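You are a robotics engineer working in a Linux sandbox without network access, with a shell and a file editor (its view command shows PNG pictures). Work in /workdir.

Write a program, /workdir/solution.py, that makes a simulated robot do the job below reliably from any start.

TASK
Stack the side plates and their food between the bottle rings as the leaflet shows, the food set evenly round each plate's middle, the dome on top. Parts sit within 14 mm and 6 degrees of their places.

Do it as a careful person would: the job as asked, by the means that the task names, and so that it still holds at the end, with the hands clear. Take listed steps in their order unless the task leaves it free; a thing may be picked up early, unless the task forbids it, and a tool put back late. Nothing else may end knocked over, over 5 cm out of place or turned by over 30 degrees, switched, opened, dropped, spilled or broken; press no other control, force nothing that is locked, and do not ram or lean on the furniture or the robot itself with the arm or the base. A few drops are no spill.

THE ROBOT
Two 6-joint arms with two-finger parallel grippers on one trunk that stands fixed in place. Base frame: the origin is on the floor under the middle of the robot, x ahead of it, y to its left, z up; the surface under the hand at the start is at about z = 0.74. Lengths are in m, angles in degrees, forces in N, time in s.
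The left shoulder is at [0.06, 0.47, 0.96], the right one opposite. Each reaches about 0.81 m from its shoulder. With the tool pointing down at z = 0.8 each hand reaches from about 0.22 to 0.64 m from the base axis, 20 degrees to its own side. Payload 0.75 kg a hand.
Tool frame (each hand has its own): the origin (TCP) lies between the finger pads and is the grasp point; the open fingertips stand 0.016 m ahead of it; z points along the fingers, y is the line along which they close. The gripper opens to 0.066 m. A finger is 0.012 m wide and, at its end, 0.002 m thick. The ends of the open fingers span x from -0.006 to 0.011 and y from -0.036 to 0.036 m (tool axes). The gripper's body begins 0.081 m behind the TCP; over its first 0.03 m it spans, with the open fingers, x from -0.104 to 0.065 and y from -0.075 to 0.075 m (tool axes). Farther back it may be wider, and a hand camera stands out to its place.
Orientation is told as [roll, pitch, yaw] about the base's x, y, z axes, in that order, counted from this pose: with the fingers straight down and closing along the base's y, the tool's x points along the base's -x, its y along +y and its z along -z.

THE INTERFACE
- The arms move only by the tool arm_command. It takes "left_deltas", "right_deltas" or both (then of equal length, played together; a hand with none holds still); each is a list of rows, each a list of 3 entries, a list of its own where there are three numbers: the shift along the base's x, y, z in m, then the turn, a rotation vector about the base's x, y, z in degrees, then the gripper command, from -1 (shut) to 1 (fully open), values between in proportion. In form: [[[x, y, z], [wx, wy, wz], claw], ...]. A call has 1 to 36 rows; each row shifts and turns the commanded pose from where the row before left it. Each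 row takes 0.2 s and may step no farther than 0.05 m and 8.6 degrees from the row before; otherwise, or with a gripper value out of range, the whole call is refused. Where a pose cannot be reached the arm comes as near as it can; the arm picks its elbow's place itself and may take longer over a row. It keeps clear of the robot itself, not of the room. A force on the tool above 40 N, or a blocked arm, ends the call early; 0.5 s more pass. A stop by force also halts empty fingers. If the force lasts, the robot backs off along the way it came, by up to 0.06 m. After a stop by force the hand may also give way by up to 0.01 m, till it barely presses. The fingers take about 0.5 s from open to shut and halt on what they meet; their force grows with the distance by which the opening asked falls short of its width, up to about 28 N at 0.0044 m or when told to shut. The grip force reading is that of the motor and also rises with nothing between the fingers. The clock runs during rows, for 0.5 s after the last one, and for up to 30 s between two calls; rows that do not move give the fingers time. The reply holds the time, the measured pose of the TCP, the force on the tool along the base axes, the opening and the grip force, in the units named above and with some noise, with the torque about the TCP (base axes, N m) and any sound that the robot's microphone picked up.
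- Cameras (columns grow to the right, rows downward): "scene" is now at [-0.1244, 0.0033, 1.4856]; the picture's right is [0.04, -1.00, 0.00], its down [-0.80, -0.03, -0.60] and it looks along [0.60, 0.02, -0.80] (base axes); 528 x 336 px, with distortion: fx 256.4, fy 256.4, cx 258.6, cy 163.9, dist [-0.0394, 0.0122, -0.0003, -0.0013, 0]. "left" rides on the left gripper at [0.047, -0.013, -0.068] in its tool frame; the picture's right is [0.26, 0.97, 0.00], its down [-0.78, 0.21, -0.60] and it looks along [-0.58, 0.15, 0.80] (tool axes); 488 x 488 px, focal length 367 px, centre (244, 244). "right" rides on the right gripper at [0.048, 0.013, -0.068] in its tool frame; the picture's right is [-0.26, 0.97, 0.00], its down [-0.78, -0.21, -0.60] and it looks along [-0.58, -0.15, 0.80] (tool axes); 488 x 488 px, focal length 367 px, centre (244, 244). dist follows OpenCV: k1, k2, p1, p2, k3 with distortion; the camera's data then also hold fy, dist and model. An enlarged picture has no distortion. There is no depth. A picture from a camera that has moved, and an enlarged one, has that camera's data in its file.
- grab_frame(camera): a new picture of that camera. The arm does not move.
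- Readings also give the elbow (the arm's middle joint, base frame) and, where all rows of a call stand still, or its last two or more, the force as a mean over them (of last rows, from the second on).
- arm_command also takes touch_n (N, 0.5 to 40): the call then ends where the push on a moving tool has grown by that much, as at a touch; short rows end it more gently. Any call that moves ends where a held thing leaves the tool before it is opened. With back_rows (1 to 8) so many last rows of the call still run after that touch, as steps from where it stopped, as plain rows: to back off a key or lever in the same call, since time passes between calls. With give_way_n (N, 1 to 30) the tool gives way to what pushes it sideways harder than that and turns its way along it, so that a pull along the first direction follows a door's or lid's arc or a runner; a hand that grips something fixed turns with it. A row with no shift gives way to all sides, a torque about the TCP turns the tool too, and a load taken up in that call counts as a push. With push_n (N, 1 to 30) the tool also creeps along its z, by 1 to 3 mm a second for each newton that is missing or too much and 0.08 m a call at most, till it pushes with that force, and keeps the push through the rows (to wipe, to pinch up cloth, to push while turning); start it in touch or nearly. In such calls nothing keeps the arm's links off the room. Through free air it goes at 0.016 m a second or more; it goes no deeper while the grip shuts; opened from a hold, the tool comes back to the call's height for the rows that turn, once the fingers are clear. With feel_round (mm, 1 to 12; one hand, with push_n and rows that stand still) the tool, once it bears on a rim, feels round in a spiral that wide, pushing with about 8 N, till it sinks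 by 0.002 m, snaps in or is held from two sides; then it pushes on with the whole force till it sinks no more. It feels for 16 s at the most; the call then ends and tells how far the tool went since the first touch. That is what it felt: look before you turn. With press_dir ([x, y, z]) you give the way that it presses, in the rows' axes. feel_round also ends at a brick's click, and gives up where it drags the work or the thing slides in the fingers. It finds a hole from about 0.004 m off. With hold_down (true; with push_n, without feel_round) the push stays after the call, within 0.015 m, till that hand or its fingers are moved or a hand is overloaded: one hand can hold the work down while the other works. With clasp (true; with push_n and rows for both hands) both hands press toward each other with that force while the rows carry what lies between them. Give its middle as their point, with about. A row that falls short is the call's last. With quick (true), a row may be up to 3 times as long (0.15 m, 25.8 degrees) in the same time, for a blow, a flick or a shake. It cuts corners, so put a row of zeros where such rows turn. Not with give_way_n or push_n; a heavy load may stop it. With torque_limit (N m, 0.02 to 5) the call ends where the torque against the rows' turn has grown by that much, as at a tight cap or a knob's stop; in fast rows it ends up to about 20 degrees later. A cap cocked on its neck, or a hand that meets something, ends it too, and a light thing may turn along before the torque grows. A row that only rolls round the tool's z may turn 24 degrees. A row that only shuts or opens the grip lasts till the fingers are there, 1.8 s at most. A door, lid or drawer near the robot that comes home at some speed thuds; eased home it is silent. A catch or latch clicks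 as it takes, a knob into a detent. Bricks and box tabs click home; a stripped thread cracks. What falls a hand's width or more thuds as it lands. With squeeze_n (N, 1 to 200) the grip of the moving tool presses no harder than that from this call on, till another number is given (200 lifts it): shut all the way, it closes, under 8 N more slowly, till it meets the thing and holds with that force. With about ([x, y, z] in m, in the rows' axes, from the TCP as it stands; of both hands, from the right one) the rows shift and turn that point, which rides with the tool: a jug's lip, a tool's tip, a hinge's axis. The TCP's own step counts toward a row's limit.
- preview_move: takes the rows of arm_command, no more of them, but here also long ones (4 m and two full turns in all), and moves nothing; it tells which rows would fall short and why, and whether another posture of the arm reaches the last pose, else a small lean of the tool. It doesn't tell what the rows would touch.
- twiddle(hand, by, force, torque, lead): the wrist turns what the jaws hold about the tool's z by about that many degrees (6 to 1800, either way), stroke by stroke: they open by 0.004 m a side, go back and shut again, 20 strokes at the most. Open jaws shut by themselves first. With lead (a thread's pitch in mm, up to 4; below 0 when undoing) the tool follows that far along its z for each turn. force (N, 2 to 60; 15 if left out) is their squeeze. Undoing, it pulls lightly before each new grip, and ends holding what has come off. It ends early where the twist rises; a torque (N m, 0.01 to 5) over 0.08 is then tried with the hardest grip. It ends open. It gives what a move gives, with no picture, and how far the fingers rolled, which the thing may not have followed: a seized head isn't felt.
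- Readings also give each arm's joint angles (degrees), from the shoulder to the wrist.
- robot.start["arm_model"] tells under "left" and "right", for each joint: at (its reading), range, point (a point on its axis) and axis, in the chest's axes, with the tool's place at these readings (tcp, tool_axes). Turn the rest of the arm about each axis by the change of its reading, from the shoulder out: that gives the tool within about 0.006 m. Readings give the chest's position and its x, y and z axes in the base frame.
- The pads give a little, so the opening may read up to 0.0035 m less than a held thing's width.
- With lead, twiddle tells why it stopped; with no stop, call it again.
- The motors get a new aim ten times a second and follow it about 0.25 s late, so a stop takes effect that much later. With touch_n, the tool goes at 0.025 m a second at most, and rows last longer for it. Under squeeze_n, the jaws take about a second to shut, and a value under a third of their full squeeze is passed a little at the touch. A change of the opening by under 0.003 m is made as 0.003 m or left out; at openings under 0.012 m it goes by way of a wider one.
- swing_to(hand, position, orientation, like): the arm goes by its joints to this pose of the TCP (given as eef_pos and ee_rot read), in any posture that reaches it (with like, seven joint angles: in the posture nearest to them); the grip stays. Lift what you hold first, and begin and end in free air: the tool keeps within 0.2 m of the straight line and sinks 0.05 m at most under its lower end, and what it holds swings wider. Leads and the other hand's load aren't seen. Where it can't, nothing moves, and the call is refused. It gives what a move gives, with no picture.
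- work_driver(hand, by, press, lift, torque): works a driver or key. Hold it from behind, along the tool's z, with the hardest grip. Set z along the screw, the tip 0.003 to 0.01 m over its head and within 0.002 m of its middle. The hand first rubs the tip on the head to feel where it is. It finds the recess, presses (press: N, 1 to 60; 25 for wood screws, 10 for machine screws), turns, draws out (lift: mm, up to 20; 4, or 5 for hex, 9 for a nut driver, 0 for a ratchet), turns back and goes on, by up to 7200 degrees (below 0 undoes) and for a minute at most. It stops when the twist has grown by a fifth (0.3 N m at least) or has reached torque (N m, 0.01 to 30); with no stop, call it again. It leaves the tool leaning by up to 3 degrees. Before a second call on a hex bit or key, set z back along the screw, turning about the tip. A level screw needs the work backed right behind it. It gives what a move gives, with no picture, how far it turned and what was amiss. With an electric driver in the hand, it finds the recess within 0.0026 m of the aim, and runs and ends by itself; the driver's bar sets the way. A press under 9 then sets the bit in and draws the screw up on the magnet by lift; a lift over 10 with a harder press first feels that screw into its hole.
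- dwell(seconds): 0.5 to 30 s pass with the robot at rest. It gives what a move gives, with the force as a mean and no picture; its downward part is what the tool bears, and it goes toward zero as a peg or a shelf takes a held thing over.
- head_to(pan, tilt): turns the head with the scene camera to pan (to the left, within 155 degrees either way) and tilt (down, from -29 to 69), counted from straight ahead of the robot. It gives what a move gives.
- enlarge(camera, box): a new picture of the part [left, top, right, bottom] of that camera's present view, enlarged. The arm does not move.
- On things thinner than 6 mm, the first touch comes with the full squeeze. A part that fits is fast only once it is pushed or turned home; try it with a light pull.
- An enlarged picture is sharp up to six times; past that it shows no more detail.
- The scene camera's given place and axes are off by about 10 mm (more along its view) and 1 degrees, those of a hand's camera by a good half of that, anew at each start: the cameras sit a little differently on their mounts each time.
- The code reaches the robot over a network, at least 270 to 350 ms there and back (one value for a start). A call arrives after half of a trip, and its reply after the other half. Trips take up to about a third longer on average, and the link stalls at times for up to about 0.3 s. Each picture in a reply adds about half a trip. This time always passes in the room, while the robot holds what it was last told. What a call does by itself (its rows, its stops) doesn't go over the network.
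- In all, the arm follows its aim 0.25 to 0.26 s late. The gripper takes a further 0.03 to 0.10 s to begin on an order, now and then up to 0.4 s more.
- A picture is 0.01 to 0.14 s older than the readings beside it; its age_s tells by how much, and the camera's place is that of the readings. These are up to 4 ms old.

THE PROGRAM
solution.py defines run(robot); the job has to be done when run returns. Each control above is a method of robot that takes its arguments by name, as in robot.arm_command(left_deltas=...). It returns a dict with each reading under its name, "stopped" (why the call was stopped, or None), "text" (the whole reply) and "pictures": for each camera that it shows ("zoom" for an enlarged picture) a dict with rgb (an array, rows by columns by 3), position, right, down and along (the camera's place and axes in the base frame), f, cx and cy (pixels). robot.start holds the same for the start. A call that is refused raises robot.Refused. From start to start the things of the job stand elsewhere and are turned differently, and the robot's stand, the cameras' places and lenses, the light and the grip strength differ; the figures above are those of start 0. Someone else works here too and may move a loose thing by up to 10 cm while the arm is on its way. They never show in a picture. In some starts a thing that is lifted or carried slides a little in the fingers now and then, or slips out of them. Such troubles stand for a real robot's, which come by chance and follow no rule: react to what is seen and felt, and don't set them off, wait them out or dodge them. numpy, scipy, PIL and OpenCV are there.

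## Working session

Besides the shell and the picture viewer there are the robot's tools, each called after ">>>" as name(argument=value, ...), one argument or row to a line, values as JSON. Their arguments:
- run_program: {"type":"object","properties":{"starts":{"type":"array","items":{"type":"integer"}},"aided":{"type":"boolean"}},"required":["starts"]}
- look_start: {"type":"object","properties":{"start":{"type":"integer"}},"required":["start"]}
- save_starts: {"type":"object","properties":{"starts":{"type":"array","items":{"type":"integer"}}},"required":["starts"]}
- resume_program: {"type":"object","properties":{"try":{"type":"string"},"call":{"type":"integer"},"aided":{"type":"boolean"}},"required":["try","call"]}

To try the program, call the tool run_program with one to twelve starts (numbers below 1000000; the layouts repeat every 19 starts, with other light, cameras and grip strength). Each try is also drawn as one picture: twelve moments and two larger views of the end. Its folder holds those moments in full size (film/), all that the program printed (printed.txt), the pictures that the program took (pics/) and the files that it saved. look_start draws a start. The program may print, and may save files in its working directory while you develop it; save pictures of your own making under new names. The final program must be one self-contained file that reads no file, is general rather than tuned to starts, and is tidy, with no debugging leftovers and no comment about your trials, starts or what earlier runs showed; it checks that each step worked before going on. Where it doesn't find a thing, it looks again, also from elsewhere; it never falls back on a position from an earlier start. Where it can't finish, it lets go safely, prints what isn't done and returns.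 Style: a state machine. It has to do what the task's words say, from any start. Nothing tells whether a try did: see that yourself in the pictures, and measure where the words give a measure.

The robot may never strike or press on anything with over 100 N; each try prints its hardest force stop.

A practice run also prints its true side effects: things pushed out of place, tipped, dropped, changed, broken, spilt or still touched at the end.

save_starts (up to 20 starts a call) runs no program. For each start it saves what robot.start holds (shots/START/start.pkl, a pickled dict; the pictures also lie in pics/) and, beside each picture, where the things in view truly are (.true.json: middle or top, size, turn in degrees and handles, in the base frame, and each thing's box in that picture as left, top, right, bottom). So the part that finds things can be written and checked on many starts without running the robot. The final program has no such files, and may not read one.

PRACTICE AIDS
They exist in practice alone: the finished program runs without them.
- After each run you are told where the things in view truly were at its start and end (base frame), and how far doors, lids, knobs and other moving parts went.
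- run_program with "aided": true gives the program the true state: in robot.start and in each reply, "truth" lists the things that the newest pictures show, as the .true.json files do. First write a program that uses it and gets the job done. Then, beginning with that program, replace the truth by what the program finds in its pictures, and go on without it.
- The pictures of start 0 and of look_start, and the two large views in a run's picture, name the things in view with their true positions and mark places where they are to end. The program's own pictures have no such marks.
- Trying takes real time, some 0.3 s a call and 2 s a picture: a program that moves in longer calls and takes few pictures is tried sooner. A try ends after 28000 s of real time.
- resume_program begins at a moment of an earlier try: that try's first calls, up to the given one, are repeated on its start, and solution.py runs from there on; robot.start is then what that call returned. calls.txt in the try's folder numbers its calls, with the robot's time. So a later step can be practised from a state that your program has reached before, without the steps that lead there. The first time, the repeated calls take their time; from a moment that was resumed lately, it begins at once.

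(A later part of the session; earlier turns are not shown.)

```bash
cd /workdir && cat src/p1* src/p2* src/p3*
```

```text
"""Builds the leaflet's plate stack: plates, food, bottle rings and the dome.

Things are found by fitting their outlines to the pictures. The same fit calibrates the
cameras and the soft arms. A state machine then moves one part at a time, looking before
each grasp and each release, and checking afterwards where the part has come to rest.
Lengths are in metres, angles in radians, and a pose is a 4 x 4 matrix in the base frame.
"""
import copy
import enum
import itertools
from dataclasses import dataclass, field

import cv2
import numpy as np
from scipy.spatial.transform import Rotation

cv2.setNumThreads(1)

MM = 1e-3
DEG = np.pi / 180
TABLE_Z = 0.74
X, Y, Z = np.eye(3)
DOWN = np.diag([-1.0, 1.0, -1.0])


# ---------------------------------------------------------------- geometry

def rotation(vector):
    return cv2.Rodrigues(np.asarray(vector, float))[0]


def pose(position=(0, 0, 0), axes=np.eye(3)):
    matrix = np.eye(4)
    matrix[:3, :3] = axes
    matrix[:3, 3] = position
    return matrix


def turn(vector):
    return pose(axes=rotation(vector))


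def inverse(frame):
    return np.linalg.inv(frame)


def apply(frame, points):
    """The points as placed by one frame, or by each of an array of frames."""
    return points @ np.swapaxes(frame[..., :3, :3], -1, -2) + frame[..., None, :3, 3]


def nudged(frame, twist):
    """The frame shifted by twist[:3] and turned about its own origin by twist[3:]."""
    return pose(frame[:3, 3] + twist[:3], rotation(twist[3:]) @ frame[:3, :3])


def shifted(frame, shift):
    return pose(shift) @ frame


def twist_between(start, end):
    spin = Rotation.from_matrix(end[:3, :3] @ start[:3, :3].T).as_rotvec()
    return np.r_[end[:3, 3] - start[:3, 3], spin]


def twist_about(point, axes=np.eye(3)):
    """Maps a twist about a point, in the given axes, to one about the base frame's origin."""
    matrix = np.kron(np.eye(2), axes)
    matrix[:3, 3:] = np.cross(point, axes.T).T
    return matrix


def heading(frame):
    return np.arctan2(frame[1, 0], frame[0, 0])


def tilt(frame):
    return np.arccos(np.clip(frame[2, 2], -1, 1))


def wrapped(angle, period=2 * np.pi):
    return (angle + period / 2) % period - period / 2


def unit(vectors):
    return vectors / (np.linalg.norm(vectors, axis=-1, keepdims=True) + 1e-12)


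def span(limit, step):
    count = int(limit / step + 1e-6)
    return np.arange(-count, count + 1) * step


def square_grid(limit, step, first=X, second=Y):
    a, b = np.meshgrid(span(limit, step), span(limit, step))
    return np.outer(a, first) + np.outer(b, second)


def spaced(path, step):
    """Evenly spaced points on a polyline, and the index of the segment that each lies on."""
    run = np.r_[0, np.cumsum(np.linalg.norm(np.diff(path, axis=0), axis=1))]
    at = np.arange(step / 2, run[-1], step)
    points = np.column_stack([np.interp(at, run, axis) for axis in path.T])
    return points, np.searchsorted(run, at) - 1


def rounded_box(half_x, half_y, corner, z):
    """A closed level outline, anticlockwise from above; a circle if all three sizes agree."""
    quarters = []
    for index, (sx, sy) in enumerate([(1, 1), (-1, 1), (-1, -1), (1, -1)]):
        angle = (index + np.linspace(0, 1, 46)) * np.pi / 2
        quarters.append(np.c_[sx * (half_x - corner) + corner * np.cos(angle),
                              sy * (half_y - corner) + corner * np.sin(angle), np.full(46, z)])
    return np.vstack(quarters + [quarters[0][:1]])


def circle(radius, z):
    return rounded_box(radius, radius, radius, z)


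def loft(outlines, step):
    """Points on the skin that joins successive outlines with equally many corners."""
    points = []
    for lower, upper in zip(outlines[:-1], outlines[1:]):
        count = int(np.linalg.norm(upper - lower, axis=1).max() / step) + 2
        points += [spaced(lower + share * (upper - lower), step)[0]
                   for share in np.linspace(0, 1, count)]
    return np.vstack(points)


# ---------------------------------------------------------------- the robot's model

UPPER_ARM = np.array([0.0596, 0.0, 0.3])
FOREARM = 0.3
WRIST_TO_TCP = 0.1997
FULL_OPENING = 0.066
JOINT_LOW = np.array([-170, -100, 20, -170, 8, -172]) * DEG
JOINT_HIGH = np.array([170, 67, 165, 170, 122, 172]) * DEG
JOINT_PLAY = np.array([0.25, 0.65, 0.25, 0.05, 0.05, 0.25]) * DEG


def slab(z, x_from, x_to, y_from, y_to):
    corners = [(x_from, y_from), (x_to, y_from), (x_to, y_to), (x_from, y_to), (x_from, y_from)]
    return np.array([(x, y, z) for x, y in corners]) * MM


FINGERTIP = [slab(16, -4, 9, 0, 2.5), slab(0, -9, 12.5, 0, 8), slab(-20, -15, 17, 0, 17)]
FINGER_ROOT = [FINGERTIP[-1], slab(-52, -27, 32, 0, 29), slab(-75, -27, 32, 0, 29)]
GRIPPER_BODY = [[slab(-75, -24, 32, -75, 75), slab(-105, -24, 32, -75, 75)],
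                [slab(-68, 44, 66, -28, 28), slab(-100, 30, 66, -28, 28)],
                [slab(-95, -104, -20, -28, 28), slab(-148, -104, -20, -28, 28)],
                [slab(-105, -40, 40, -45, 45), slab(-235, -40, 40, -45, 45)]]


def both_fingers(points, opening):
    outward = points + Y * opening / 2
    return [outward, outward * [1, -1, 1]]


class Head:
    """The scene camera, with the error of the pose that it reports."""

    SPREAD = np.r_[[8 * MM] * 3, [0.8 * DEG] * 3]

    def __init__(self):
        self.offset = np.zeros(6)

    def camera(self, view):
        return nudged(view.told, self.offset)

    def jacobian(self, view):
        return twist_about(view.told[:3, 3])


class Arm:
    """One arm: its kinematics, and the errors between its readings and where it truly is."""

    JOINTS, BASE, MOUNT = slice(0, 6), slice(6, 12), slice(12, 18)
    SPREAD = np.r_[[1.5 * DEG] * 6, [4 * MM] * 3, [0.5 * DEG] * 3,
                   5 * MM, 4 * MM, 7 * MM, [0.6 * DEG] * 3]

    def __init__(self, name, side):
        self.name = name
        self.side = side
        self.shoulder = np.array([0.06, 0.47 * side, 0.96])
        self.offset = np.zeros(18)
        self.joints = None
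        self.opening = FULL_OPENING
        self.mount = None
        self.claw = 1.0
        self.aim = None
        self.in_step = False
        self.sag = np.zeros(6)
        self.play = np.zeros(6)

    def chain(self, joints):
        """Points on the joints' axes, those axes, and the tool's pose, as the robot reckons."""
        frame, points, axes = pose(self.shoulder), [], []
        links = [0 * Z, UPPER_ARM, FOREARM * Z, 0 * Z, 0 * Z, WRIST_TO_TCP * Z]
        for angle, axis, link in zip(joints, [Z, Y, Y, Z, Y, Z], links):
            points.append(frame[:3, 3])
            axes.append(frame[:3, :3] @ axis)
            frame = frame @ turn(angle * axis) @ pose(link)
        return np.array(points), np.array(axes), frame

    def reading(self, joints):
        return self.chain(joints)[2]

    def solve(self, tools):
        """Joint angles for one or many tool poses as the robot reckons; NaN out of reach."""
        wrist = tools[..., :3, 3] - WRIST_TO_TCP * tools[..., :3, 2] - self.shoulder
        pan = np.arctan2(wrist[..., 1], wrist[..., 0])
        upper, crook = np.linalg.norm(UPPER_ARM), np.arctan2(UPPER_ARM[0], UPPER_ARM[2])
        cosine = ((wrist ** 2).sum(-1) - upper ** 2 - FOREARM ** 2) / (2 * upper * FOREARM)
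        bend = np.arccos(np.where(np.abs(cosine) < 1, cosine, np.nan))
        lift = (np.arctan2(np.hypot(wrist[..., 0], wrist[..., 1]), wrist[..., 2])
                - np.arctan2(FOREARM * np.sin(bend), upper + FOREARM * np.cos(bend)))
        slope = lift + bend
        ahead = np.stack([np.sin(slope) * np.cos(pan), np.sin(slope) * np.sin(pan),
                          np.cos(slope)], -1)
        aside = np.stack([-np.sin(pan), np.cos(pan), 0 * pan], -1)
        hand = np.stack([np.cross(aside, ahead), aside, ahead], -2) @ tools[..., :3, :3]
        return np.stack([pan, lift - crook, bend + crook,
                         np.arctan2(hand[..., 1, 2], hand[..., 0, 2]),
                         np.arccos(np.clip(hand[..., 2, 2], -1, 1)),
                         np.arctan2(hand[..., 2, 1], -hand[..., 2, 0])], -1)

    def refine(self, reading):
        """Makes the joint readings finer by the tool's pose as the robot reckons it."""
        joints = self.solve(reading)
        if np.abs(joints - self.joints).max() < 2 * DEG:
            self.joints = joints

    def base_error(self):
        return nudged(pose(self.shoulder), self.offset[self.BASE]) @ pose(-self.shoulder)

    def tool_at(self, joints):
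        """Where the tool truly is at these joint readings."""
        return self.base_error() @ self.reading(joints + self.offset[self.JOINTS])

    @property
    def tool(self):
        return self.tool_at(self.joints)

    def joints_for(self, tools):
        """The joint readings at which the tool truly has these poses."""
        return self.solve(inverse(self.base_error()) @ tools) - self.offset[self.JOINTS]

    def camera(self, view):
        """The hand camera's true pose; in the tool's frame for a view without joint angles."""
        mounted = nudged(view.told, self.offset[self.MOUNT])
        return mounted if view.joints is None else self.tool_at(view.joints) @ mounted

    def slope(self, joints, mount):
        """How the hand's camera moves with each of the offsets."""
        columns, tool = np.zeros((6, 18)), np.eye(4)
        if joints is not None:
            points, axes, tool = self.chain(joints + self.offset[self.JOINTS])
            columns[:, self.JOINTS] = np.c_[np.cross(points, axes), axes].T
            columns[:, self.BASE] = twist_about(self.shoulder)
        columns[:, self.MOUNT] = twist_about((tool @ mount)[:3, 3], tool[:3, :3])
        return columns

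    def jacobian(self, view):
        return self.slope(view.joints, view.told)

    def blocks(self):
        """Convex sets of points that together enclose the arm as it stands."""
        parts = [np.vstack(part) for part in GRIPPER_BODY]
        parts += both_fingers(np.vstack(FINGERTIP + FINGER_ROOT[:2]), self.opening)
        parts += both_fingers(np.vstack(FINGER_ROOT[1:]), self.opening)
        tool = self.tool
        shoulder, elbow, wrist = self.chain(self.joints)[0][1:4]
        cube = np.array(list(itertools.product([-0.04, 0.04], repeat=3)))
        links = [np.vstack([a + cube, b + cube]) for a, b in [(shoulder, elbow), (elbow, wrist)]]
        return [apply(tool, part) for part in parts] + links


# ---------------------------------------------------------------- the things' shapes

@dataclass
class Rim:
    """A curve that shows as an edge; `facing` hides the points whose side is turned away."""
    cue: str
    points: np.ndarray
    tangents: np.ndarray
    facing: np.ndarray = None


def rim(cue, path, step=6 * MM, inside=None):
    points, segments = spaced(path, step)
    facing = None if inside is None else unit(points - inside)
    return Rim(cue, points, unit(np.diff(path, axis=0))[segments], facing)


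@dataclass(eq=False)
class Shape:
    """What is known of a kind of thing, in a frame at its middle with z up when it rests."""
    name: str
    skin: np.ndarray
    symmetry: int
    rims: list = field(default_factory=list)
    body_cue: str = None
    body: np.ndarray = None

    def __post_init__(self):
        self.rest = -self.skin[:, 2].min()
        self.radius = np.hypot(self.skin[:, 0], self.skin[:, 1]).max()


PLATE_FLOOR = 0.006
BOARD_HEIGHT = 0.010


def bottle_outline(z, scale=1.0):
    return rounded_box(0.0643 * scale, 0.0643 * scale, 0.035 * scale, z)


def plate_shape(name):
    floor = PLATE_FLOOR - 0.010
    profile = [(0.001, floor), (0.082, floor), (0.092, 0.010), (0.0955, 0.010), (0.084, -0.010),
               (0.05, -0.010)]
    skin = loft([circle(r, z) for r, z in profile], 2 * MM)
    return Shape(name, skin, 0, [rim('cool', circle(0.0955, 0.0095))])


def ring_shape():
    skin = loft([bottle_outline(-0.03), bottle_outline(0.03)], 2 * MM)
    return Shape('bottle ring', skin, 4, [rim('line', bottle_outline(z)) for z in (-0.029, 0.029)])


def dome_shape():
    outlines = [bottle_outline(-0.052), bottle_outline(-0.018), bottle_outline(0.006, 0.8),
                circle(0.0205, 0.032), circle(0.0205, 0.052), circle(0.001, 0.052)]
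    rims = [rim('line', bottle_outline(-0.051)), rim('cool', circle(0.0205, 0.0515), 4 * MM)]
    return Shape('dome', loft(outlines, 2 * MM), 4, rims)


def board_shape():
    outlines = [rounded_box(0.13, 0.0625, 0.002, z) for z in (-0.005, 0.005)]
    skin = loft(outlines + [rounded_box(0.069, 0.0015, 0.001, 0.005)], 2 * MM)
    return Shape('board', skin, 2, [rim('light', outlines[1], 8 * MM)])


def apple_shape():
    """A wedge that lies on one cut face, with its skin toward +y."""
    core = np.array([0, -15.2, -13.5]) * MM
    angle = np.linspace(0, np.pi, 21)
    along, out = np.r_[25, 28.2 * np.cos(angle), -25], np.r_[2, 9 + 20 * np.sin(angle), 2]
    arcs = [core + np.c_[along, out * np.cos(a), out * np.sin(a)] * MM
            for a in np.linspace(0, 69 * DEG, 9)]
    skin = loft(arcs + [arcs[-1] * X + core], 1.5 * MM)
    crease = rim('yellow', arcs[-1][-2:0:-1], 3 * MM, inside=core)
    return Shape('apple piece', skin, 1, [crease], 'yellow', np.vstack(arcs))


def brownie_shape():
    outlines = [rounded_box(0.0225 - inset, 0.017 - inset, 0.002, z)[::8]
                for inset, z in [(0.001, -0.013), (0, -0.0115), (0, 0.0115), (0.001, 0.013)]]
    lid = outlines[-1] * [0.3, 0.02, 1]
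    return Shape('brownie', loft(outlines + [lid], 1.5 * MM), 2, [], 'brown', np.vstack(outlines))


def pepper_shape():
    """A flattened cone with its stalk toward +x."""
    angle = np.linspace(0, 2 * np.pi, 25)
    profile = [(-30, 2.6), (-27, 6.4), (-14, 10.5), (0, 13), (13.4, 13.6), (18.6, 12), (21.8, 8),
               (22, 2.5), (30, 2)]
    hoops = [np.c_[np.full(25, x), wide * np.cos(angle),
                   0.08 * x + 0.83 * wide * np.sin(angle)] * MM for x, wide in profile]
    return Shape('pepper', loft(hoops, 1.5 * MM), 1, [], 'red', np.vstack(hoops[:-2]))


def finger_shape():
    edge = np.array([[17.1, 56.3, -30], [8.7, 33.2, 15.7], [-3.5, 33.2, 15.7], [-3.5, 34.2, 15.7],
                     [-14.1, 36.4, -20]]) * MM
    paths = [edge, edge[::-1] * [1, -1, 1]]
    return Shape('open fingers', edge, 1, [rim('dark', path, 3 * MM) for path in paths])


NAVY, BLUE, PATTERNED = PLATES = [plate_shape(colour + ' plate')
                                  for colour in ('navy', 'pale blue', 'patterned')]
APPLE, BROWNIE, PEPPER = FOOD = [apple_shape(), brownie_shape(), pepper_shape()]
RING, DOME, BOARD, FINGERS = ring_shape(), dome_shape(), board_shape(), finger_shape()


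class Thing:
    """A thing and its believed pose: a first guess, and a fitted offset in the pivot's frame."""

    def __init__(self, shape, frame, pivot=None):
        self.shape = shape
        self.place(frame, pivot)
        self.score = self.visible = 0.0

    def place(self, frame, pivot=None):
        self.pivot = pose(frame[:3, 3]) if pivot is None else pivot
        self.guess = inverse(self.pivot) @ frame
        self.offset = np.zeros(6)

    @property
    def pose(self):
        return self.pivot @ nudged(np.eye(4), self.offset) @ self.guess

    @property
    def centre(self):
        return self.pose[:3, 3]

    def skin(self):
        return apply(self.pose, self.shape.skin)

    def jacobian(self, view):
        return twist_about((self.pivot @ pose(self.offset[:3]))[:3, 3], self.pivot[:3, :3])
```

```bash
cd /workdir && cat src/p4* 
```

```text
# ---------------------------------------------------------------- fitting outlines to pictures

# Each cue turns colour into a value that is high on the thing, with the least edge that counts.
CUES = {
    'cool': (lambda r, g, b: b - r, 3.5),
    'line': (lambda r, g, b: np.minimum(np.minimum(r, g), b), 3.0),
    'yellow': (lambda r, g, b: 100 * (g - b) / (g + b + 20), 2.5),
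    'dark': (lambda r, g, b: -60 * np.log(g + 10), 3.5),
    'red': (lambda r, g, b: 100 * (r - g) / (r + g + 20), 3.0),
    'brown': (lambda r, g, b: 200 * (r - g) / (r + g + 20) - 100 * (g - b) / (g + b + 20)
              - 30 * np.log(g + 10), 4.0),
    'light': (lambda r, g, b: 60 * np.log(g + 10), 1.5),
    'warm': (lambda r, g, b: 100 * (r - b) / (r + b + 20), 3.0),
}
RIM_WIDTH = 0.9 * MM
WAYS = 16


def camera_pose(picture):
    axes = np.column_stack([picture['right'], picture['down'], picture['along']])
    return pose(picture['position'], Rotation.from_matrix(axes).as_matrix())


class View:
    """A picture with the camera that took it. `offset` is this picture's own small error."""

    def __init__(self, picture, rig, joints=None):
        self.rgb = np.ascontiguousarray(picture['rgb'], np.uint8)
        self.focal = picture['f']
        self.middle = np.array([picture['cx'], picture['cy']]) - 0.5
        self.told = camera_pose(picture)
        self.rig = rig
        self.joints = joints
        if joints is not None:
            self.told = inverse(rig.reading(joints)) @ self.told
        self.offset = np.zeros(6)
        self.clear = np.ones(self.rgb.shape[:2], np.uint8)
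        self.cache = {}
        self.refresh()

    def refresh(self):
        self.camera = nudged(self.rig.camera(self), self.offset)

    def jacobian(self, view):
        return twist_about(self.camera[:3, 3])

    def depth(self, points):
        return (points - self.camera[:3, 3]) @ self.camera[:3, 2]

    def project(self, points):
        local = (points - self.camera[:3, 3]) @ self.camera[:3, :3]
        return self.middle + self.focal * local[..., :2] / np.maximum(local[..., 2:], 0.01)

    def on_level(self, pixels, z):
        """Where the rays through these pixels meet the level plane at height z."""
        rays = np.c_[(pixels - self.middle) / self.focal, np.ones(len(pixels))]
        rays = rays @ self.camera[:3, :3].T
        return self.camera[:3, 3] + rays * (z - self.camera[2, 3]) / rays[:, 2:]

    def sees(self, points):
        column, row = np.rint(self.project(points)).astype(int).T
        rows, columns = self.clear.shape
        inside = (row >= 0) & (row < rows) & (column >= 0) & (column < columns)
        return inside & (self.clear[row % rows, column % columns] > 0) & (self.depth(points) > 0.02)

    def cover(self, mask, points, value, margin):
        """Paints the outline of a convex set of points, grown by `margin` pixels."""
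        points = points[self.depth(points) > 0.008]
        if len(points) > 2:
            hull = cv2.convexHull(np.clip(self.project(points), -9e3, 9e3).astype(np.int32))
            cv2.fillConvexPoly(mask, hull, value)
            cv2.polylines(mask, [hull], True, value, 2 * margin + 1)

    def cue(self, name):
        return CUES[name][0](*(channel.astype(np.float32) for channel in cv2.split(self.rgb)))

    def features(self, name, zoom):
        """Slopes of a cue, or curvatures for thin lines, in % of its least edge."""
        blur = max(1.0, round(2 * zoom * (RIM_WIDTH if name == 'line' else 0.3 * MM)) / 2)
        if (name, blur) not in self.cache:
            image = cv2.GaussianBlur(self.cue(name), (0, 0), blur) / CUES[name][1]
            if name == 'line':
                orders, gain = [(2, 0), (1, 1), (0, 2)], -blur ** 2 / 4
            else:
                orders, gain = [(1, 0), (0, 1)], np.sqrt(blur) / 8
            self.cache[name, blur] = np.dstack(
                [cv2.Sobel(image, cv2.CV_32F, *order, scale=100 * gain).astype(np.int16)
                 for order in orders])
        return self.cache[name, blur]

    def thick_edges(self, name, zoom, step):
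        """For each way that an edge may face, how well one shows within half a step, in %."""
        radius = max(1, round(0.5 * step * zoom))
        if (name, radius, 'thick') not in self.cache:
            features = self.features(name, zoom).astype(np.float32)
            scale = 100 * self.clear / np.hypot(np.linalg.norm(features, axis=2), 150)
            layers = []
            for angle in np.arange(WAYS) * 2 * np.pi / WAYS:
                weights = weights_across(features, np.array([[np.cos(angle), np.sin(angle)]]))
                layer = cv2.dilate((features @ weights[0] * scale).astype(np.float32),
                                   np.ones((2 * radius + 1,) * 2, np.uint8))
                layer -= cv2.blur(layer, (10 * radius + 1,) * 2)
                layers.append(np.pad(layer[1:-1, 1:-1], 1).clip(-100, 100).astype(np.int8))
            self.cache[name, radius, 'thick'] = layers
        return self.cache[name, radius, 'thick']


def sample(image, pixels, border=None):
    """The image's values at an array of pixels; `border` is the value outside it."""
    grid = pixels.astype(np.float32).reshape(len(pixels), -1, 2)
    mode = cv2.BORDER_REPLICATE if border is None else cv2.BORDER_CONSTANT
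    values = cv2.remap(image, grid, None, cv2.INTER_LINEAR, None, mode, border or 0)
    return values.reshape(pixels.shape[:-1] + image.shape[2:])


def outline(view, shape, frame):
    """The outline in parts: cue, points, and their normals in the picture, toward the thing."""
    parts = []
    for curve in shape.rims:
        points, tangents = apply(frame, curve.points), curve.tangents @ frame[:3, :3].T
        if curve.facing is not None:
            sight = unit(view.camera[:3, 3] - points)
            shown = (sight * (curve.facing @ frame[:3, :3].T)).sum(1) > 0.15
            points, tangents = points[shown], tangents[shown]
        parts.append((curve.cue, points, tangents))
    if shape.body is not None:
        corners = apply(frame, shape.body)
        order = cv2.convexHull(view.project(corners).astype(np.float32), clockwise=True,
                               returnPoints=False).ravel()
        path = corners[np.r_[order, order[0]]]
        points, segments = spaced(path, 3 * MM)
        parts.append((shape.body_cue, points, unit(np.diff(path, axis=0))[segments]))
    result = []
    for cue, points, tangents in parts:
        if len(points):
            along = unit(view.project(points + tangents * 1e-4) - view.project(points))
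            result.append((cue, points, along[:, ::-1] * [1, -1]))
    return result


def weights_across(features, normals):
    """The weights that give the features' response along each of these normals."""
    nx, ny = normals.T
    weights = normals if features.shape[-1] == 2 else np.c_[nx * nx, 2 * nx * ny, ny * ny]
    return weights.astype(np.float32)


class Edges:
    """The picture's edge strength along the normals of a thing's outline in one view."""

    def __init__(self, view, thing, blur):
        self.total = self.count = 0
        strengths, slopes, widths = [], [], []
        zoom = view.focal / max(view.depth(thing.centre), 0.06)
        self.width = max(1.5, blur * zoom)
        self.steps = span(2.5 * self.width + 2, 0.7).astype(np.float32)
        for cue, points, normals in outline(view, thing.shape, thing.pose):
            self.total += len(points)
            seen = view.sees(points)
            if not seen.any():
                continue
            points, normals = points[seen], normals[seen]
            pixels = view.project(points)
            track = pixels[:, None] + self.steps[:, None] * normals[:, None]
            features = sample(view.features(cue, zoom), track) / np.float32(100)
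            strength = np.einsum('psk,pk->ps', features, weights_across(features, normals))
            strengths.append(np.clip(strength, 0, 7) * sample(view.clear, track, 0))
            local = np.c_[normals * view.focal, -((pixels - view.middle) * normals).sum(1)]
            push = local @ view.camera[:3, :3].T / view.depth(points)[:, None]
            slopes.append(np.c_[push, np.cross(points, push)])
        if strengths:
            self.strength, self.slope = np.vstack(strengths), np.vstack(slopes)
            self.count = len(self.slope)

    def match(self, twist):
        """For each point, how surely an edge lies near it after this twist, and where."""
        gap = (self.steps - (self.slope @ twist)[:, None]) / self.width
        weight = self.strength ** 2 * np.exp(-0.5 * gap ** 2)
        peak = weight.max(1)
        trust = peak / (peak + 1) * np.exp(-0.25 * gap[np.arange(self.count), weight.argmax(1)] ** 2)
        return trust, weight @ self.steps / (weight.sum(1) + 1e-9)

    def normal_equations(self, twist):
        trust, shift = self.match(twist)
        weighted = self.slope.T * trust / self.width ** 2
        return weighted @ self.slope, weighted @ shift


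def blurs(widest):
    """The shrinking search widths of a fit that starts about this far off."""
    return list(np.geomspace(widest, 0.8 * MM, 2 + int(2 * np.log2(widest / MM)))) + [0.8 * MM]


def adjust(pairs, spreads, widest):
    """Moves things and cameras till the outlines lie on the edges in each (view, thing) pair.

    `spreads` maps whatever may move to how far its offset is expected to stray from zero.
    """
    ends = np.cumsum([len(spread) for spread in spreads.values()])
    slots = {owner: slice(end - len(spreads[owner]), end) for owner, end in zip(spreads, ends)}
    prior = np.concatenate(list(spreads.values())) ** -2.0
    views = list(dict.fromkeys(view for view, _ in pairs))
    for blur in blurs(widest):
        rigs = {view: view.rig.jacobian(view) for view in views if view.rig in slots}
        terms = []
        for view, thing in pairs:
            edges = Edges(view, thing, blur)
            if edges.count:
                chain = np.zeros((6, len(prior)))
                if thing in slots:
                    chain[:, slots[thing]] = thing.jacobian(view)
                if view in slots:
                    chain[:, slots[view]] = -view.jacobian(view)
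                if view in rigs:
                    chain[:, slots[view.rig]] = -rigs[view]
                terms.append((edges, chain))
        pull = -prior * np.concatenate([owner.offset for owner in slots])
        step = np.zeros(len(prior))
        for _ in range(3):
            matrix, vector = np.diag(prior), pull.copy()
            for edges, chain in terms:
                a, b = edges.normal_equations(chain @ step)
                matrix += chain.T @ a @ chain
                vector += chain.T @ b
            step = np.linalg.solve(matrix, vector)
        for owner, slot in slots.items():
            owner.offset = owner.offset + step[slot]
        for view in views:
            if view in slots or view in rigs:
                view.refresh()


def agreement(views, thing):
    """The share of the visible outline that lies on edges, and the share that is visible."""
    found = count = 0.0
    visible = 0.0
    for view in views:
        edges = Edges(view, thing, 1.0 * MM)
        if edges.count:
            found += edges.match(np.zeros(6))[0].sum()
            count += edges.count
            visible = max(visible, edges.count / edges.total)
    return found / (count + 2), visible


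def sweep(view, placed, shifts, step):
    """How well the outlines of these (shape, pose) pairs lie on edges after each shift."""
    score, count = np.zeros(len(shifts), np.float32), 1
    rows, columns = view.clear.shape
    shifts = shifts.astype(np.float32) @ view.camera[:3, :3].astype(np.float32)
    for shape, frame in placed:
        zoom = view.focal / max(view.depth(frame[:3, 3]), 0.06)
        for cue, points, normals in outline(view, shape, frame):
            count += len(points)
            edges = view.thick_edges(cue, zoom, step)
            ways = np.rint(np.arctan2(normals[:, 1], normals[:, 0]) * WAYS / (2 * np.pi)) % WAYS
            for point, way in zip(apply(inverse(view.camera), points).astype(np.float32), ways):
                x, y, z = (point + shifts).T
                scale = view.focal / np.maximum(z, 0.01)
                column = (x * scale + view.middle[0] + 0.5).clip(0, columns - 1).astype(int)
                row = (y * scale + view.middle[1] + 0.5).clip(0, rows - 1).astype(int)
                score += edges[int(way)][row, column]
    return score / (100 * count)
```

```bash
cd /workdir && cat src/p5* 
```

```text
# ---------------------------------------------------------------- finding things

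CELL = 2 * MM
MAP_CORNER = np.array([0.0, -1.1])
MAP_SHAPE = (560, 1100)
FLOOR, WALL = 0.0, 2.0
SURE = {APPLE: 0.42, BROWNIE: 0.6, PEPPER: 0.6, BOARD: 0.45}
LEVEL = np.r_[0.03, 0.03, 0.3 * MM, 0.1 * DEG, 0.1 * DEG, 20 * DEG]
UNMOVED = np.r_[[0.5 * MM] * 3, [0.1 * DEG] * 3]
LOOSE = np.r_[0.03, 0.03, 4 * MM, 15 * DEG, 15 * DEG, 20 * DEG]


def cell_centres():
    return (np.dstack(np.indices(MAP_SHAPE)) + 0.5) * CELL + MAP_CORNER


class Ground:
    """A map of how high the table and whatever stands on it reach."""

    def __init__(self, heights):
        self.grown = {0: heights}

    @staticmethod
    def cells(points):
        index = ((points[..., :2] - MAP_CORNER) / CELL).astype(int)
        return index[..., 0].clip(0, MAP_SHAPE[0] - 1), index[..., 1].clip(0, MAP_SHAPE[1] - 1)

    def bearing(self, things):
        heights = self.grown[0].copy()
        for thing in things:
            skin = thing.skin()
            np.maximum.at(heights, self.cells(skin), skin[:, 2])
        return Ground(cv2.morphologyEx(heights, cv2.MORPH_CLOSE, np.ones((2, 2), np.uint8)))

    def height(self, points, margin=0):
        """The greatest height within `margin` of each point."""
        cells = round(margin / CELL)
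        if cells not in self.grown:
            disc = cv2.getStructuringElement(cv2.MORPH_ELLIPSE, (2 * cells + 1,) * 2)
            self.grown[cells] = cv2.dilate(self.grown[0], disc)
        return self.grown[cells][self.cells(points)]

    def gap(self, points, margin):
        return (points[..., 2] - self.height(points, margin)).min(-1, initial=np.inf)

    def supports(self, shape, frame):
        """The heights on which a level thing might lie here, the likeliest first."""
        under = self.height(apply(frame, shape.skin[::7]))
        heights = []
        shares = [50, 20, 80] if shape in FOOD else [99, 50]
        for z in np.percentile(under, shares, method='nearest'):
            if FLOOR < z < WALL and all(abs(z - other) > 3 * MM for other in heights):
                heights.append(z)
        return heights or [TABLE_Z]


def top_view(pictures, head, cell=1.25 * MM):
    """Joins pictures of the scene camera into one that looks straight down from its place."""
    position = np.asarray(pictures[0]['position'])
    near, far, side = 0.14, 1.1, 1.05
    size = round((far - near) / cell), round(2 * side / cell)
    view = View({'rgb': np.zeros(size + (3,), np.uint8), 'f': (position[2] - TABLE_Z) / cell,
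                 'cx': (side - position[1]) / cell, 'cy': (far - position[0]) / cell,
                 'position': position, 'right': -Y, 'down': -X, 'along': -Z}, head)
    corners = square_grid(0.3, 0.3)[[0, 2, 6, 8]] + [0.5, 0, TABLE_Z]
    view.clear[:] = 0
    for picture in pictures:
        part = View(picture, head)
        warp = cv2.getPerspectiveTransform(*(np.float32(each.project(corners)) for each in (part, view)))
        seen = cv2.warpPerspective(np.pad(part.clear[2:-2, 2:-2], 2), warp, size[::-1]) > 0
        view.rgb[seen] = cv2.warpPerspective(part.rgb, warp, size[::-1])[seen]
        view.clear[seen] = 1
    view.rgb[view.clear == 0] = np.median(view.rgb[view.clear > 0], axis=0)
    return view


def table_colour(view, cue):
    """The value of a cue on the bare table, taken from the region in front of the robot."""
    points = square_grid(0.2, 0.01, X, 3 * Y) + [0.52, 0, TABLE_Z]
    pixels = view.project(points[view.sees(points)])
    return np.median(sample(view.cue(cue), pixels) if len(pixels) > 50 else view.cue(cue))


def map_table(view, things=None):
    """The fixed ground: the table's top, with whatever lies round it counted as a wall.

    Given the things that are known, any other large one on the table is a wall too.
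    """
    warmth = cv2.GaussianBlur(view.cue('warm'), (0, 0), 2)
    wood, grey = table_colour(view, 'warm'), np.percentile(warmth[view.clear > 0], 15)
    bare = ((warmth > grey + 0.4 * (wood - grey)) & (view.clear > 0)).astype(np.uint8)
    for thing in things or []:
        view.cover(bare, thing.skin()[::5], 1, 10)
    places = np.dstack([cell_centres(), np.full(MAP_SHAPE, TABLE_Z)])
    bare = cv2.morphologyEx(sample(bare, view.project(places), 0), cv2.MORPH_OPEN, np.ones((9, 9)))
    _, labels, stats, _ = cv2.connectedComponentsWithStats(bare)
    bare = (labels == 1 + stats[1:, cv2.CC_STAT_AREA].argmax()).astype(np.uint8)
    top = cv2.fillConvexPoly(np.zeros_like(bare), cv2.convexHull(cv2.findNonZero(bare)), 1)
    front = np.flatnonzero(top.mean(1) > 0.5 * top.mean(1).max())[0] + 25
    heights = np.where(top, TABLE_Z, WALL).astype(np.float32)
    heights[:front][(top[:front] == 0) & (top[front:front + 100].max(0) > 0)] = FLOOR
    if things:
        heights[cv2.morphologyEx(top & ~bare, cv2.MORPH_OPEN, np.ones((35, 35))) > 0] = WALL
    return Ground(heights)


def turns_of(shape, step):
    if not shape.symmetry:
        return [0.0]
    period = 2 * np.pi / shape.symmetry
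    return np.linspace(0, period, round(period / step), endpoint=False)


def fitted(shape, frame, views, spread, widest=5 * MM, pivot=None):
    thing = Thing(shape, frame, pivot)
    adjust([(view, thing) for view in views], {thing: spread}, widest)
    thing.place(thing.pose)
    thing.score, thing.visible = agreement(views, thing)
    return thing


def is_sure(thing):
    return thing.score > SURE.get(thing.shape, 0.55) and thing.visible > 0.2


def distance(thing, other):
    return np.linalg.norm(thing.centre - other.centre)


def level_pose(shape, place, yaw, support):
    return pose([place[0], place[1], support + shape.rest], rotation(yaw * Z))


def best_rest(shape, frame, views, ground):
    """The best fit near this pose that rests on the ground: level, unless plainly askew."""
    def merit(thing):
        gap = ground.gap(apply(thing.pose, shape.skin[::3] * [0.88, 0.88, 1]), 0)
        merit = thing.score - 0.03 * np.clip(abs(gap) / MM - 2.5, 0, 10)
        askew = tilt(thing.pose) > 1 * DEG
        overhang = thing.centre[2] - shape.rest - ground.height(thing.centre, 2 * MM) > 4 * MM
        return merit - (0.07 if askew else 0.15 * (overhang and shape in FOOD))

    fits = [fitted(shape, level_pose(shape, frame[:3, 3], heading(frame), z), views, LEVEL)
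            for z in ground.supports(shape, frame)]
    starts = [max(fits, key=merit).pose, frame]
    for axis in (X, -X, Y, -Y) * (shape in FOOD):
        start = starts[0] @ turn(20 * DEG * axis)
        gap = ground.gap(apply(start, shape.skin[::3]), 0)
        starts.append(shifted(start, -Z * np.clip(gap, -0.015, 0.015)))
    return max(fits + [fitted(shape, start, views, LOOSE) for start in starts], key=merit)


def locate(shape, frame, views, ground, reach):
    """Searches within `reach` of a pose and at every turn, first in views[0], then in all."""
    step = 2.5 * MM if shape in FOOD else 4 * MM
    shifts = square_grid(reach, step)
    support = ground.supports(shape, frame)[0]
    guesses = []
    for yaw in turns_of(shape, 12 * DEG if shape in FOOD else 6 * DEG):
        start = level_pose(shape, frame[:3, 3], heading(frame) + yaw, support)
        scores = sweep(views[0], [(shape, start)], shifts, 1.3 * step)
        guesses.append((scores.max(), shifted(start, shifts[scores.argmax()])))
    guesses.sort(key=lambda guess: -guess[0])
    fits = [fitted(shape, start, views[:1], LEVEL) for _, start in guesses[:6]]
    return best_rest(shape, max(fits, key=lambda thing: thing.score).pose, views, ground)


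def plate_likeness(view, frame):
    """How much a plate looks like each kind, by the colours on the outer part of its floor."""
    floor = np.vstack([circle(radius, -0.004) for radius in (0.066, 0.072, 0.078)])
    pixels = view.project(apply(frame, floor))
    red, green, blue = sample(view.rgb, pixels).T + 1.0
    dim, middle, bright = np.percentile(green, [15, 50, 85])
    coolness = np.median((blue - red) / (blue + red))
    return {NAVY: 0, BLUE: min(coolness / 0.17, middle / 75) - 1,
            PATTERNED: np.log(bright / (1.8 * dim + 10))}


def name_plates(view, plates, kinds):
    """Gives each plate the one of these kinds that suits it best."""
    likeness = [plate_likeness(view, plate.pose) for plate in plates]
    best = max(itertools.permutations(kinds, len(plates)),
               key=lambda order: sum(each[kind] for each, kind in zip(likeness, order)))
    for plate, kind in zip(plates, best):
        plate.shape = kind
    return plates


def find_outlines(view, shape, ground, known, count):
    """Up to `count` plates, rings, domes or boards on the table, other than the known ones."""
    places = square_grid(0.9, 6 * MM) + 0.5 * X
    under = ground.height(places)
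    places = places[(FLOOR < under) & (under < WALL) & view.sees(places + TABLE_Z * Z)]
    for thing in known:
        places = places[np.linalg.norm(places[:, :2] - thing.centre[:2], axis=1) > 0.05]
    if not len(places):
        return []
    yaws = turns_of(shape, 0.6 * DEG / shape.radius)
    scores = np.array([sweep(view, [(shape, level_pose(shape, 0 * X, yaw, TABLE_Z))], places, 7 * MM)
                       for yaw in yaws])
    found = []
    for _ in range(count + 3):
        which, where = np.unravel_index(scores.argmax(), scores.shape)
        start = level_pose(shape, places[where], yaws[which], TABLE_Z)
        found.append(best_rest(shape, start, [view], ground))
        scores[:, np.linalg.norm(places - places[where], axis=1) < 0.06] = -1
    return sorted(filter(is_sure, found), key=lambda thing: -thing.score)[:count]


def food_likeness(view, shape):
    """A map of how much the colours about each pixel look like this food."""
    yellow, red, brown = (cv2.GaussianBlur(view.cue(cue), (0, 0), 1) - table_colour(view, cue)
                          for cue in ('yellow', 'red', 'brown'))
    likeness = {APPLE: 2 * yellow * (red < 12), PEPPER: red - 15,
                BROWNIE: np.minimum(brown, 40) * (red > -5) * (red < 18)}[shape]
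    return (np.maximum(likeness, 0) * view.clear).astype(np.float32)


def find_food(view, shape, ground, known, count):
    """Up to `count` pieces of a food on the table or the stack, other than the known ones."""
    likeness, found = food_likeness(view, shape), []
    for thing in known:
        view.cover(likeness, thing.skin()[::5], 0, 3)
    zoom = view.focal / (view.camera[2, 3] - TABLE_Z)
    for _ in range(count + 12):
        _, peak, _, pixel = cv2.minMaxLoc(cv2.GaussianBlur(likeness, (0, 0), 7 * MM * zoom))
        if peak < 7 or sum(thing.score > SURE[shape] + 0.1 for thing in found) == count:
            break
        cv2.circle(likeness, pixel, int(0.022 * zoom), 0, -1)
        ray = np.vstack([view.on_level(np.array([pixel]), z)
                         for z in TABLE_Z + np.arange(0.2, 0.013, -2 * MM)])
        under = ground.height(ray)
        place = ray[np.argmax(np.r_[((ray[:, 2] < under + 0.016) & (under < WALL))[:-1], True])]
        if FLOOR < ground.height(place) < WALL:
            thing = locate(shape, pose(place), [view], ground, 0.025)
            if is_sure(thing) and all(distance(thing, other) > 0.018 for other in known + found):
                view.cover(likeness, thing.skin()[::5], 0, 3)
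                found.append(thing)
    return sorted(found, key=lambda thing: -thing.score)[:count]


STOCK = {**dict.fromkeys(PLATES, 1), RING: 2, DOME: 1, BOARD: 1, APPLE: 3, BROWNIE: 2, PEPPER: 2}


def covers(plate, thing):
    return (plate.shape in PLATES and plate.centre[2] > thing.centre[2] + 0.02
            and np.linalg.norm((plate.centre - thing.centre)[:2]) < 0.06)


class Scene:
    """What is believed to stand where. `mirages` were found once, but not there from near."""

    def __init__(self):
        self.table = None
        self.things = []
        self.mirages = []

    def of(self, shape):
        return [thing for thing in self.things if thing.shape is shape]

    def missing(self, shape):
        return STOCK[shape] - len(self.of(shape))

    def exposed(self):
        return [thing for thing in self.things
                if not any(covers(other, thing) for other in self.things)]

    def ground(self, without=None):
        return self.table.bearing([thing for thing in self.things if thing is not without])

    def under(self, thing):
        return self.table.bearing([other for other in self.things
                                   if other.centre[2] < thing.centre[2] - 4 * MM])

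    def measure(self, thing, views):
        """Fits a thing anew near where it is believed to rest; tells whether it is there."""
        fit = best_rest(thing.shape, thing.pose, views, self.under(thing))
        if is_sure(fit):
            thing.place(fit.pose)
        return is_sure(fit)

    def confirm(self, thing, views):
        """Tells whether a thing is still there; its believed pose stays unless plainly wrong."""
        same = fitted(thing.shape, thing.pose, views, UNMOVED, 2 * MM)
        if same.score < 0.75 or distance(same, thing) > 3 * MM:
            fit = best_rest(thing.shape, thing.pose, views, self.under(thing))
            if is_sure(fit) and (fit.score > same.score + 0.12 or distance(fit, thing) > 5 * MM):
                thing.place(fit.pose)
                return True
        return same.score > 0.7 * SURE.get(thing.shape, 0.55)

    def discover(self, view):
        """Searches a view for all that is missing."""
        kinds = [shape for shape in PLATES if self.missing(shape)]
        if kinds:
            plates = find_outlines(view, NAVY, self.ground(), self.things, len(kinds))
            self.things += name_plates(view, plates, kinds)
        for shape in [RING, DOME, BOARD] + FOOD:
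            if self.missing(shape):
                known = self.things + self.mirages
                if shape in FOOD:
                    known = [thing for thing in known if thing.shape in FOOD]
                find = find_food if shape in FOOD else find_outlines
                view.cache.clear()
                self.things += find(view, shape, self.ground(), known, self.missing(shape))
        view.cache.clear()

    def update(self, view):
        """Checks all beliefs against a view. What shows nowhere is taken to be only hidden."""
        lost = [thing for thing in self.exposed() if not self.confirm(thing, [view])]
        self.things = [thing for thing in self.things if thing not in lost]
        self.discover(view)
        lost.sort(key=lambda thing: -min(
            [distance(thing, other) for other in self.of(thing.shape)], default=0))
        for thing in lost:
            if self.missing(thing.shape):
                self.things.append(thing)
```

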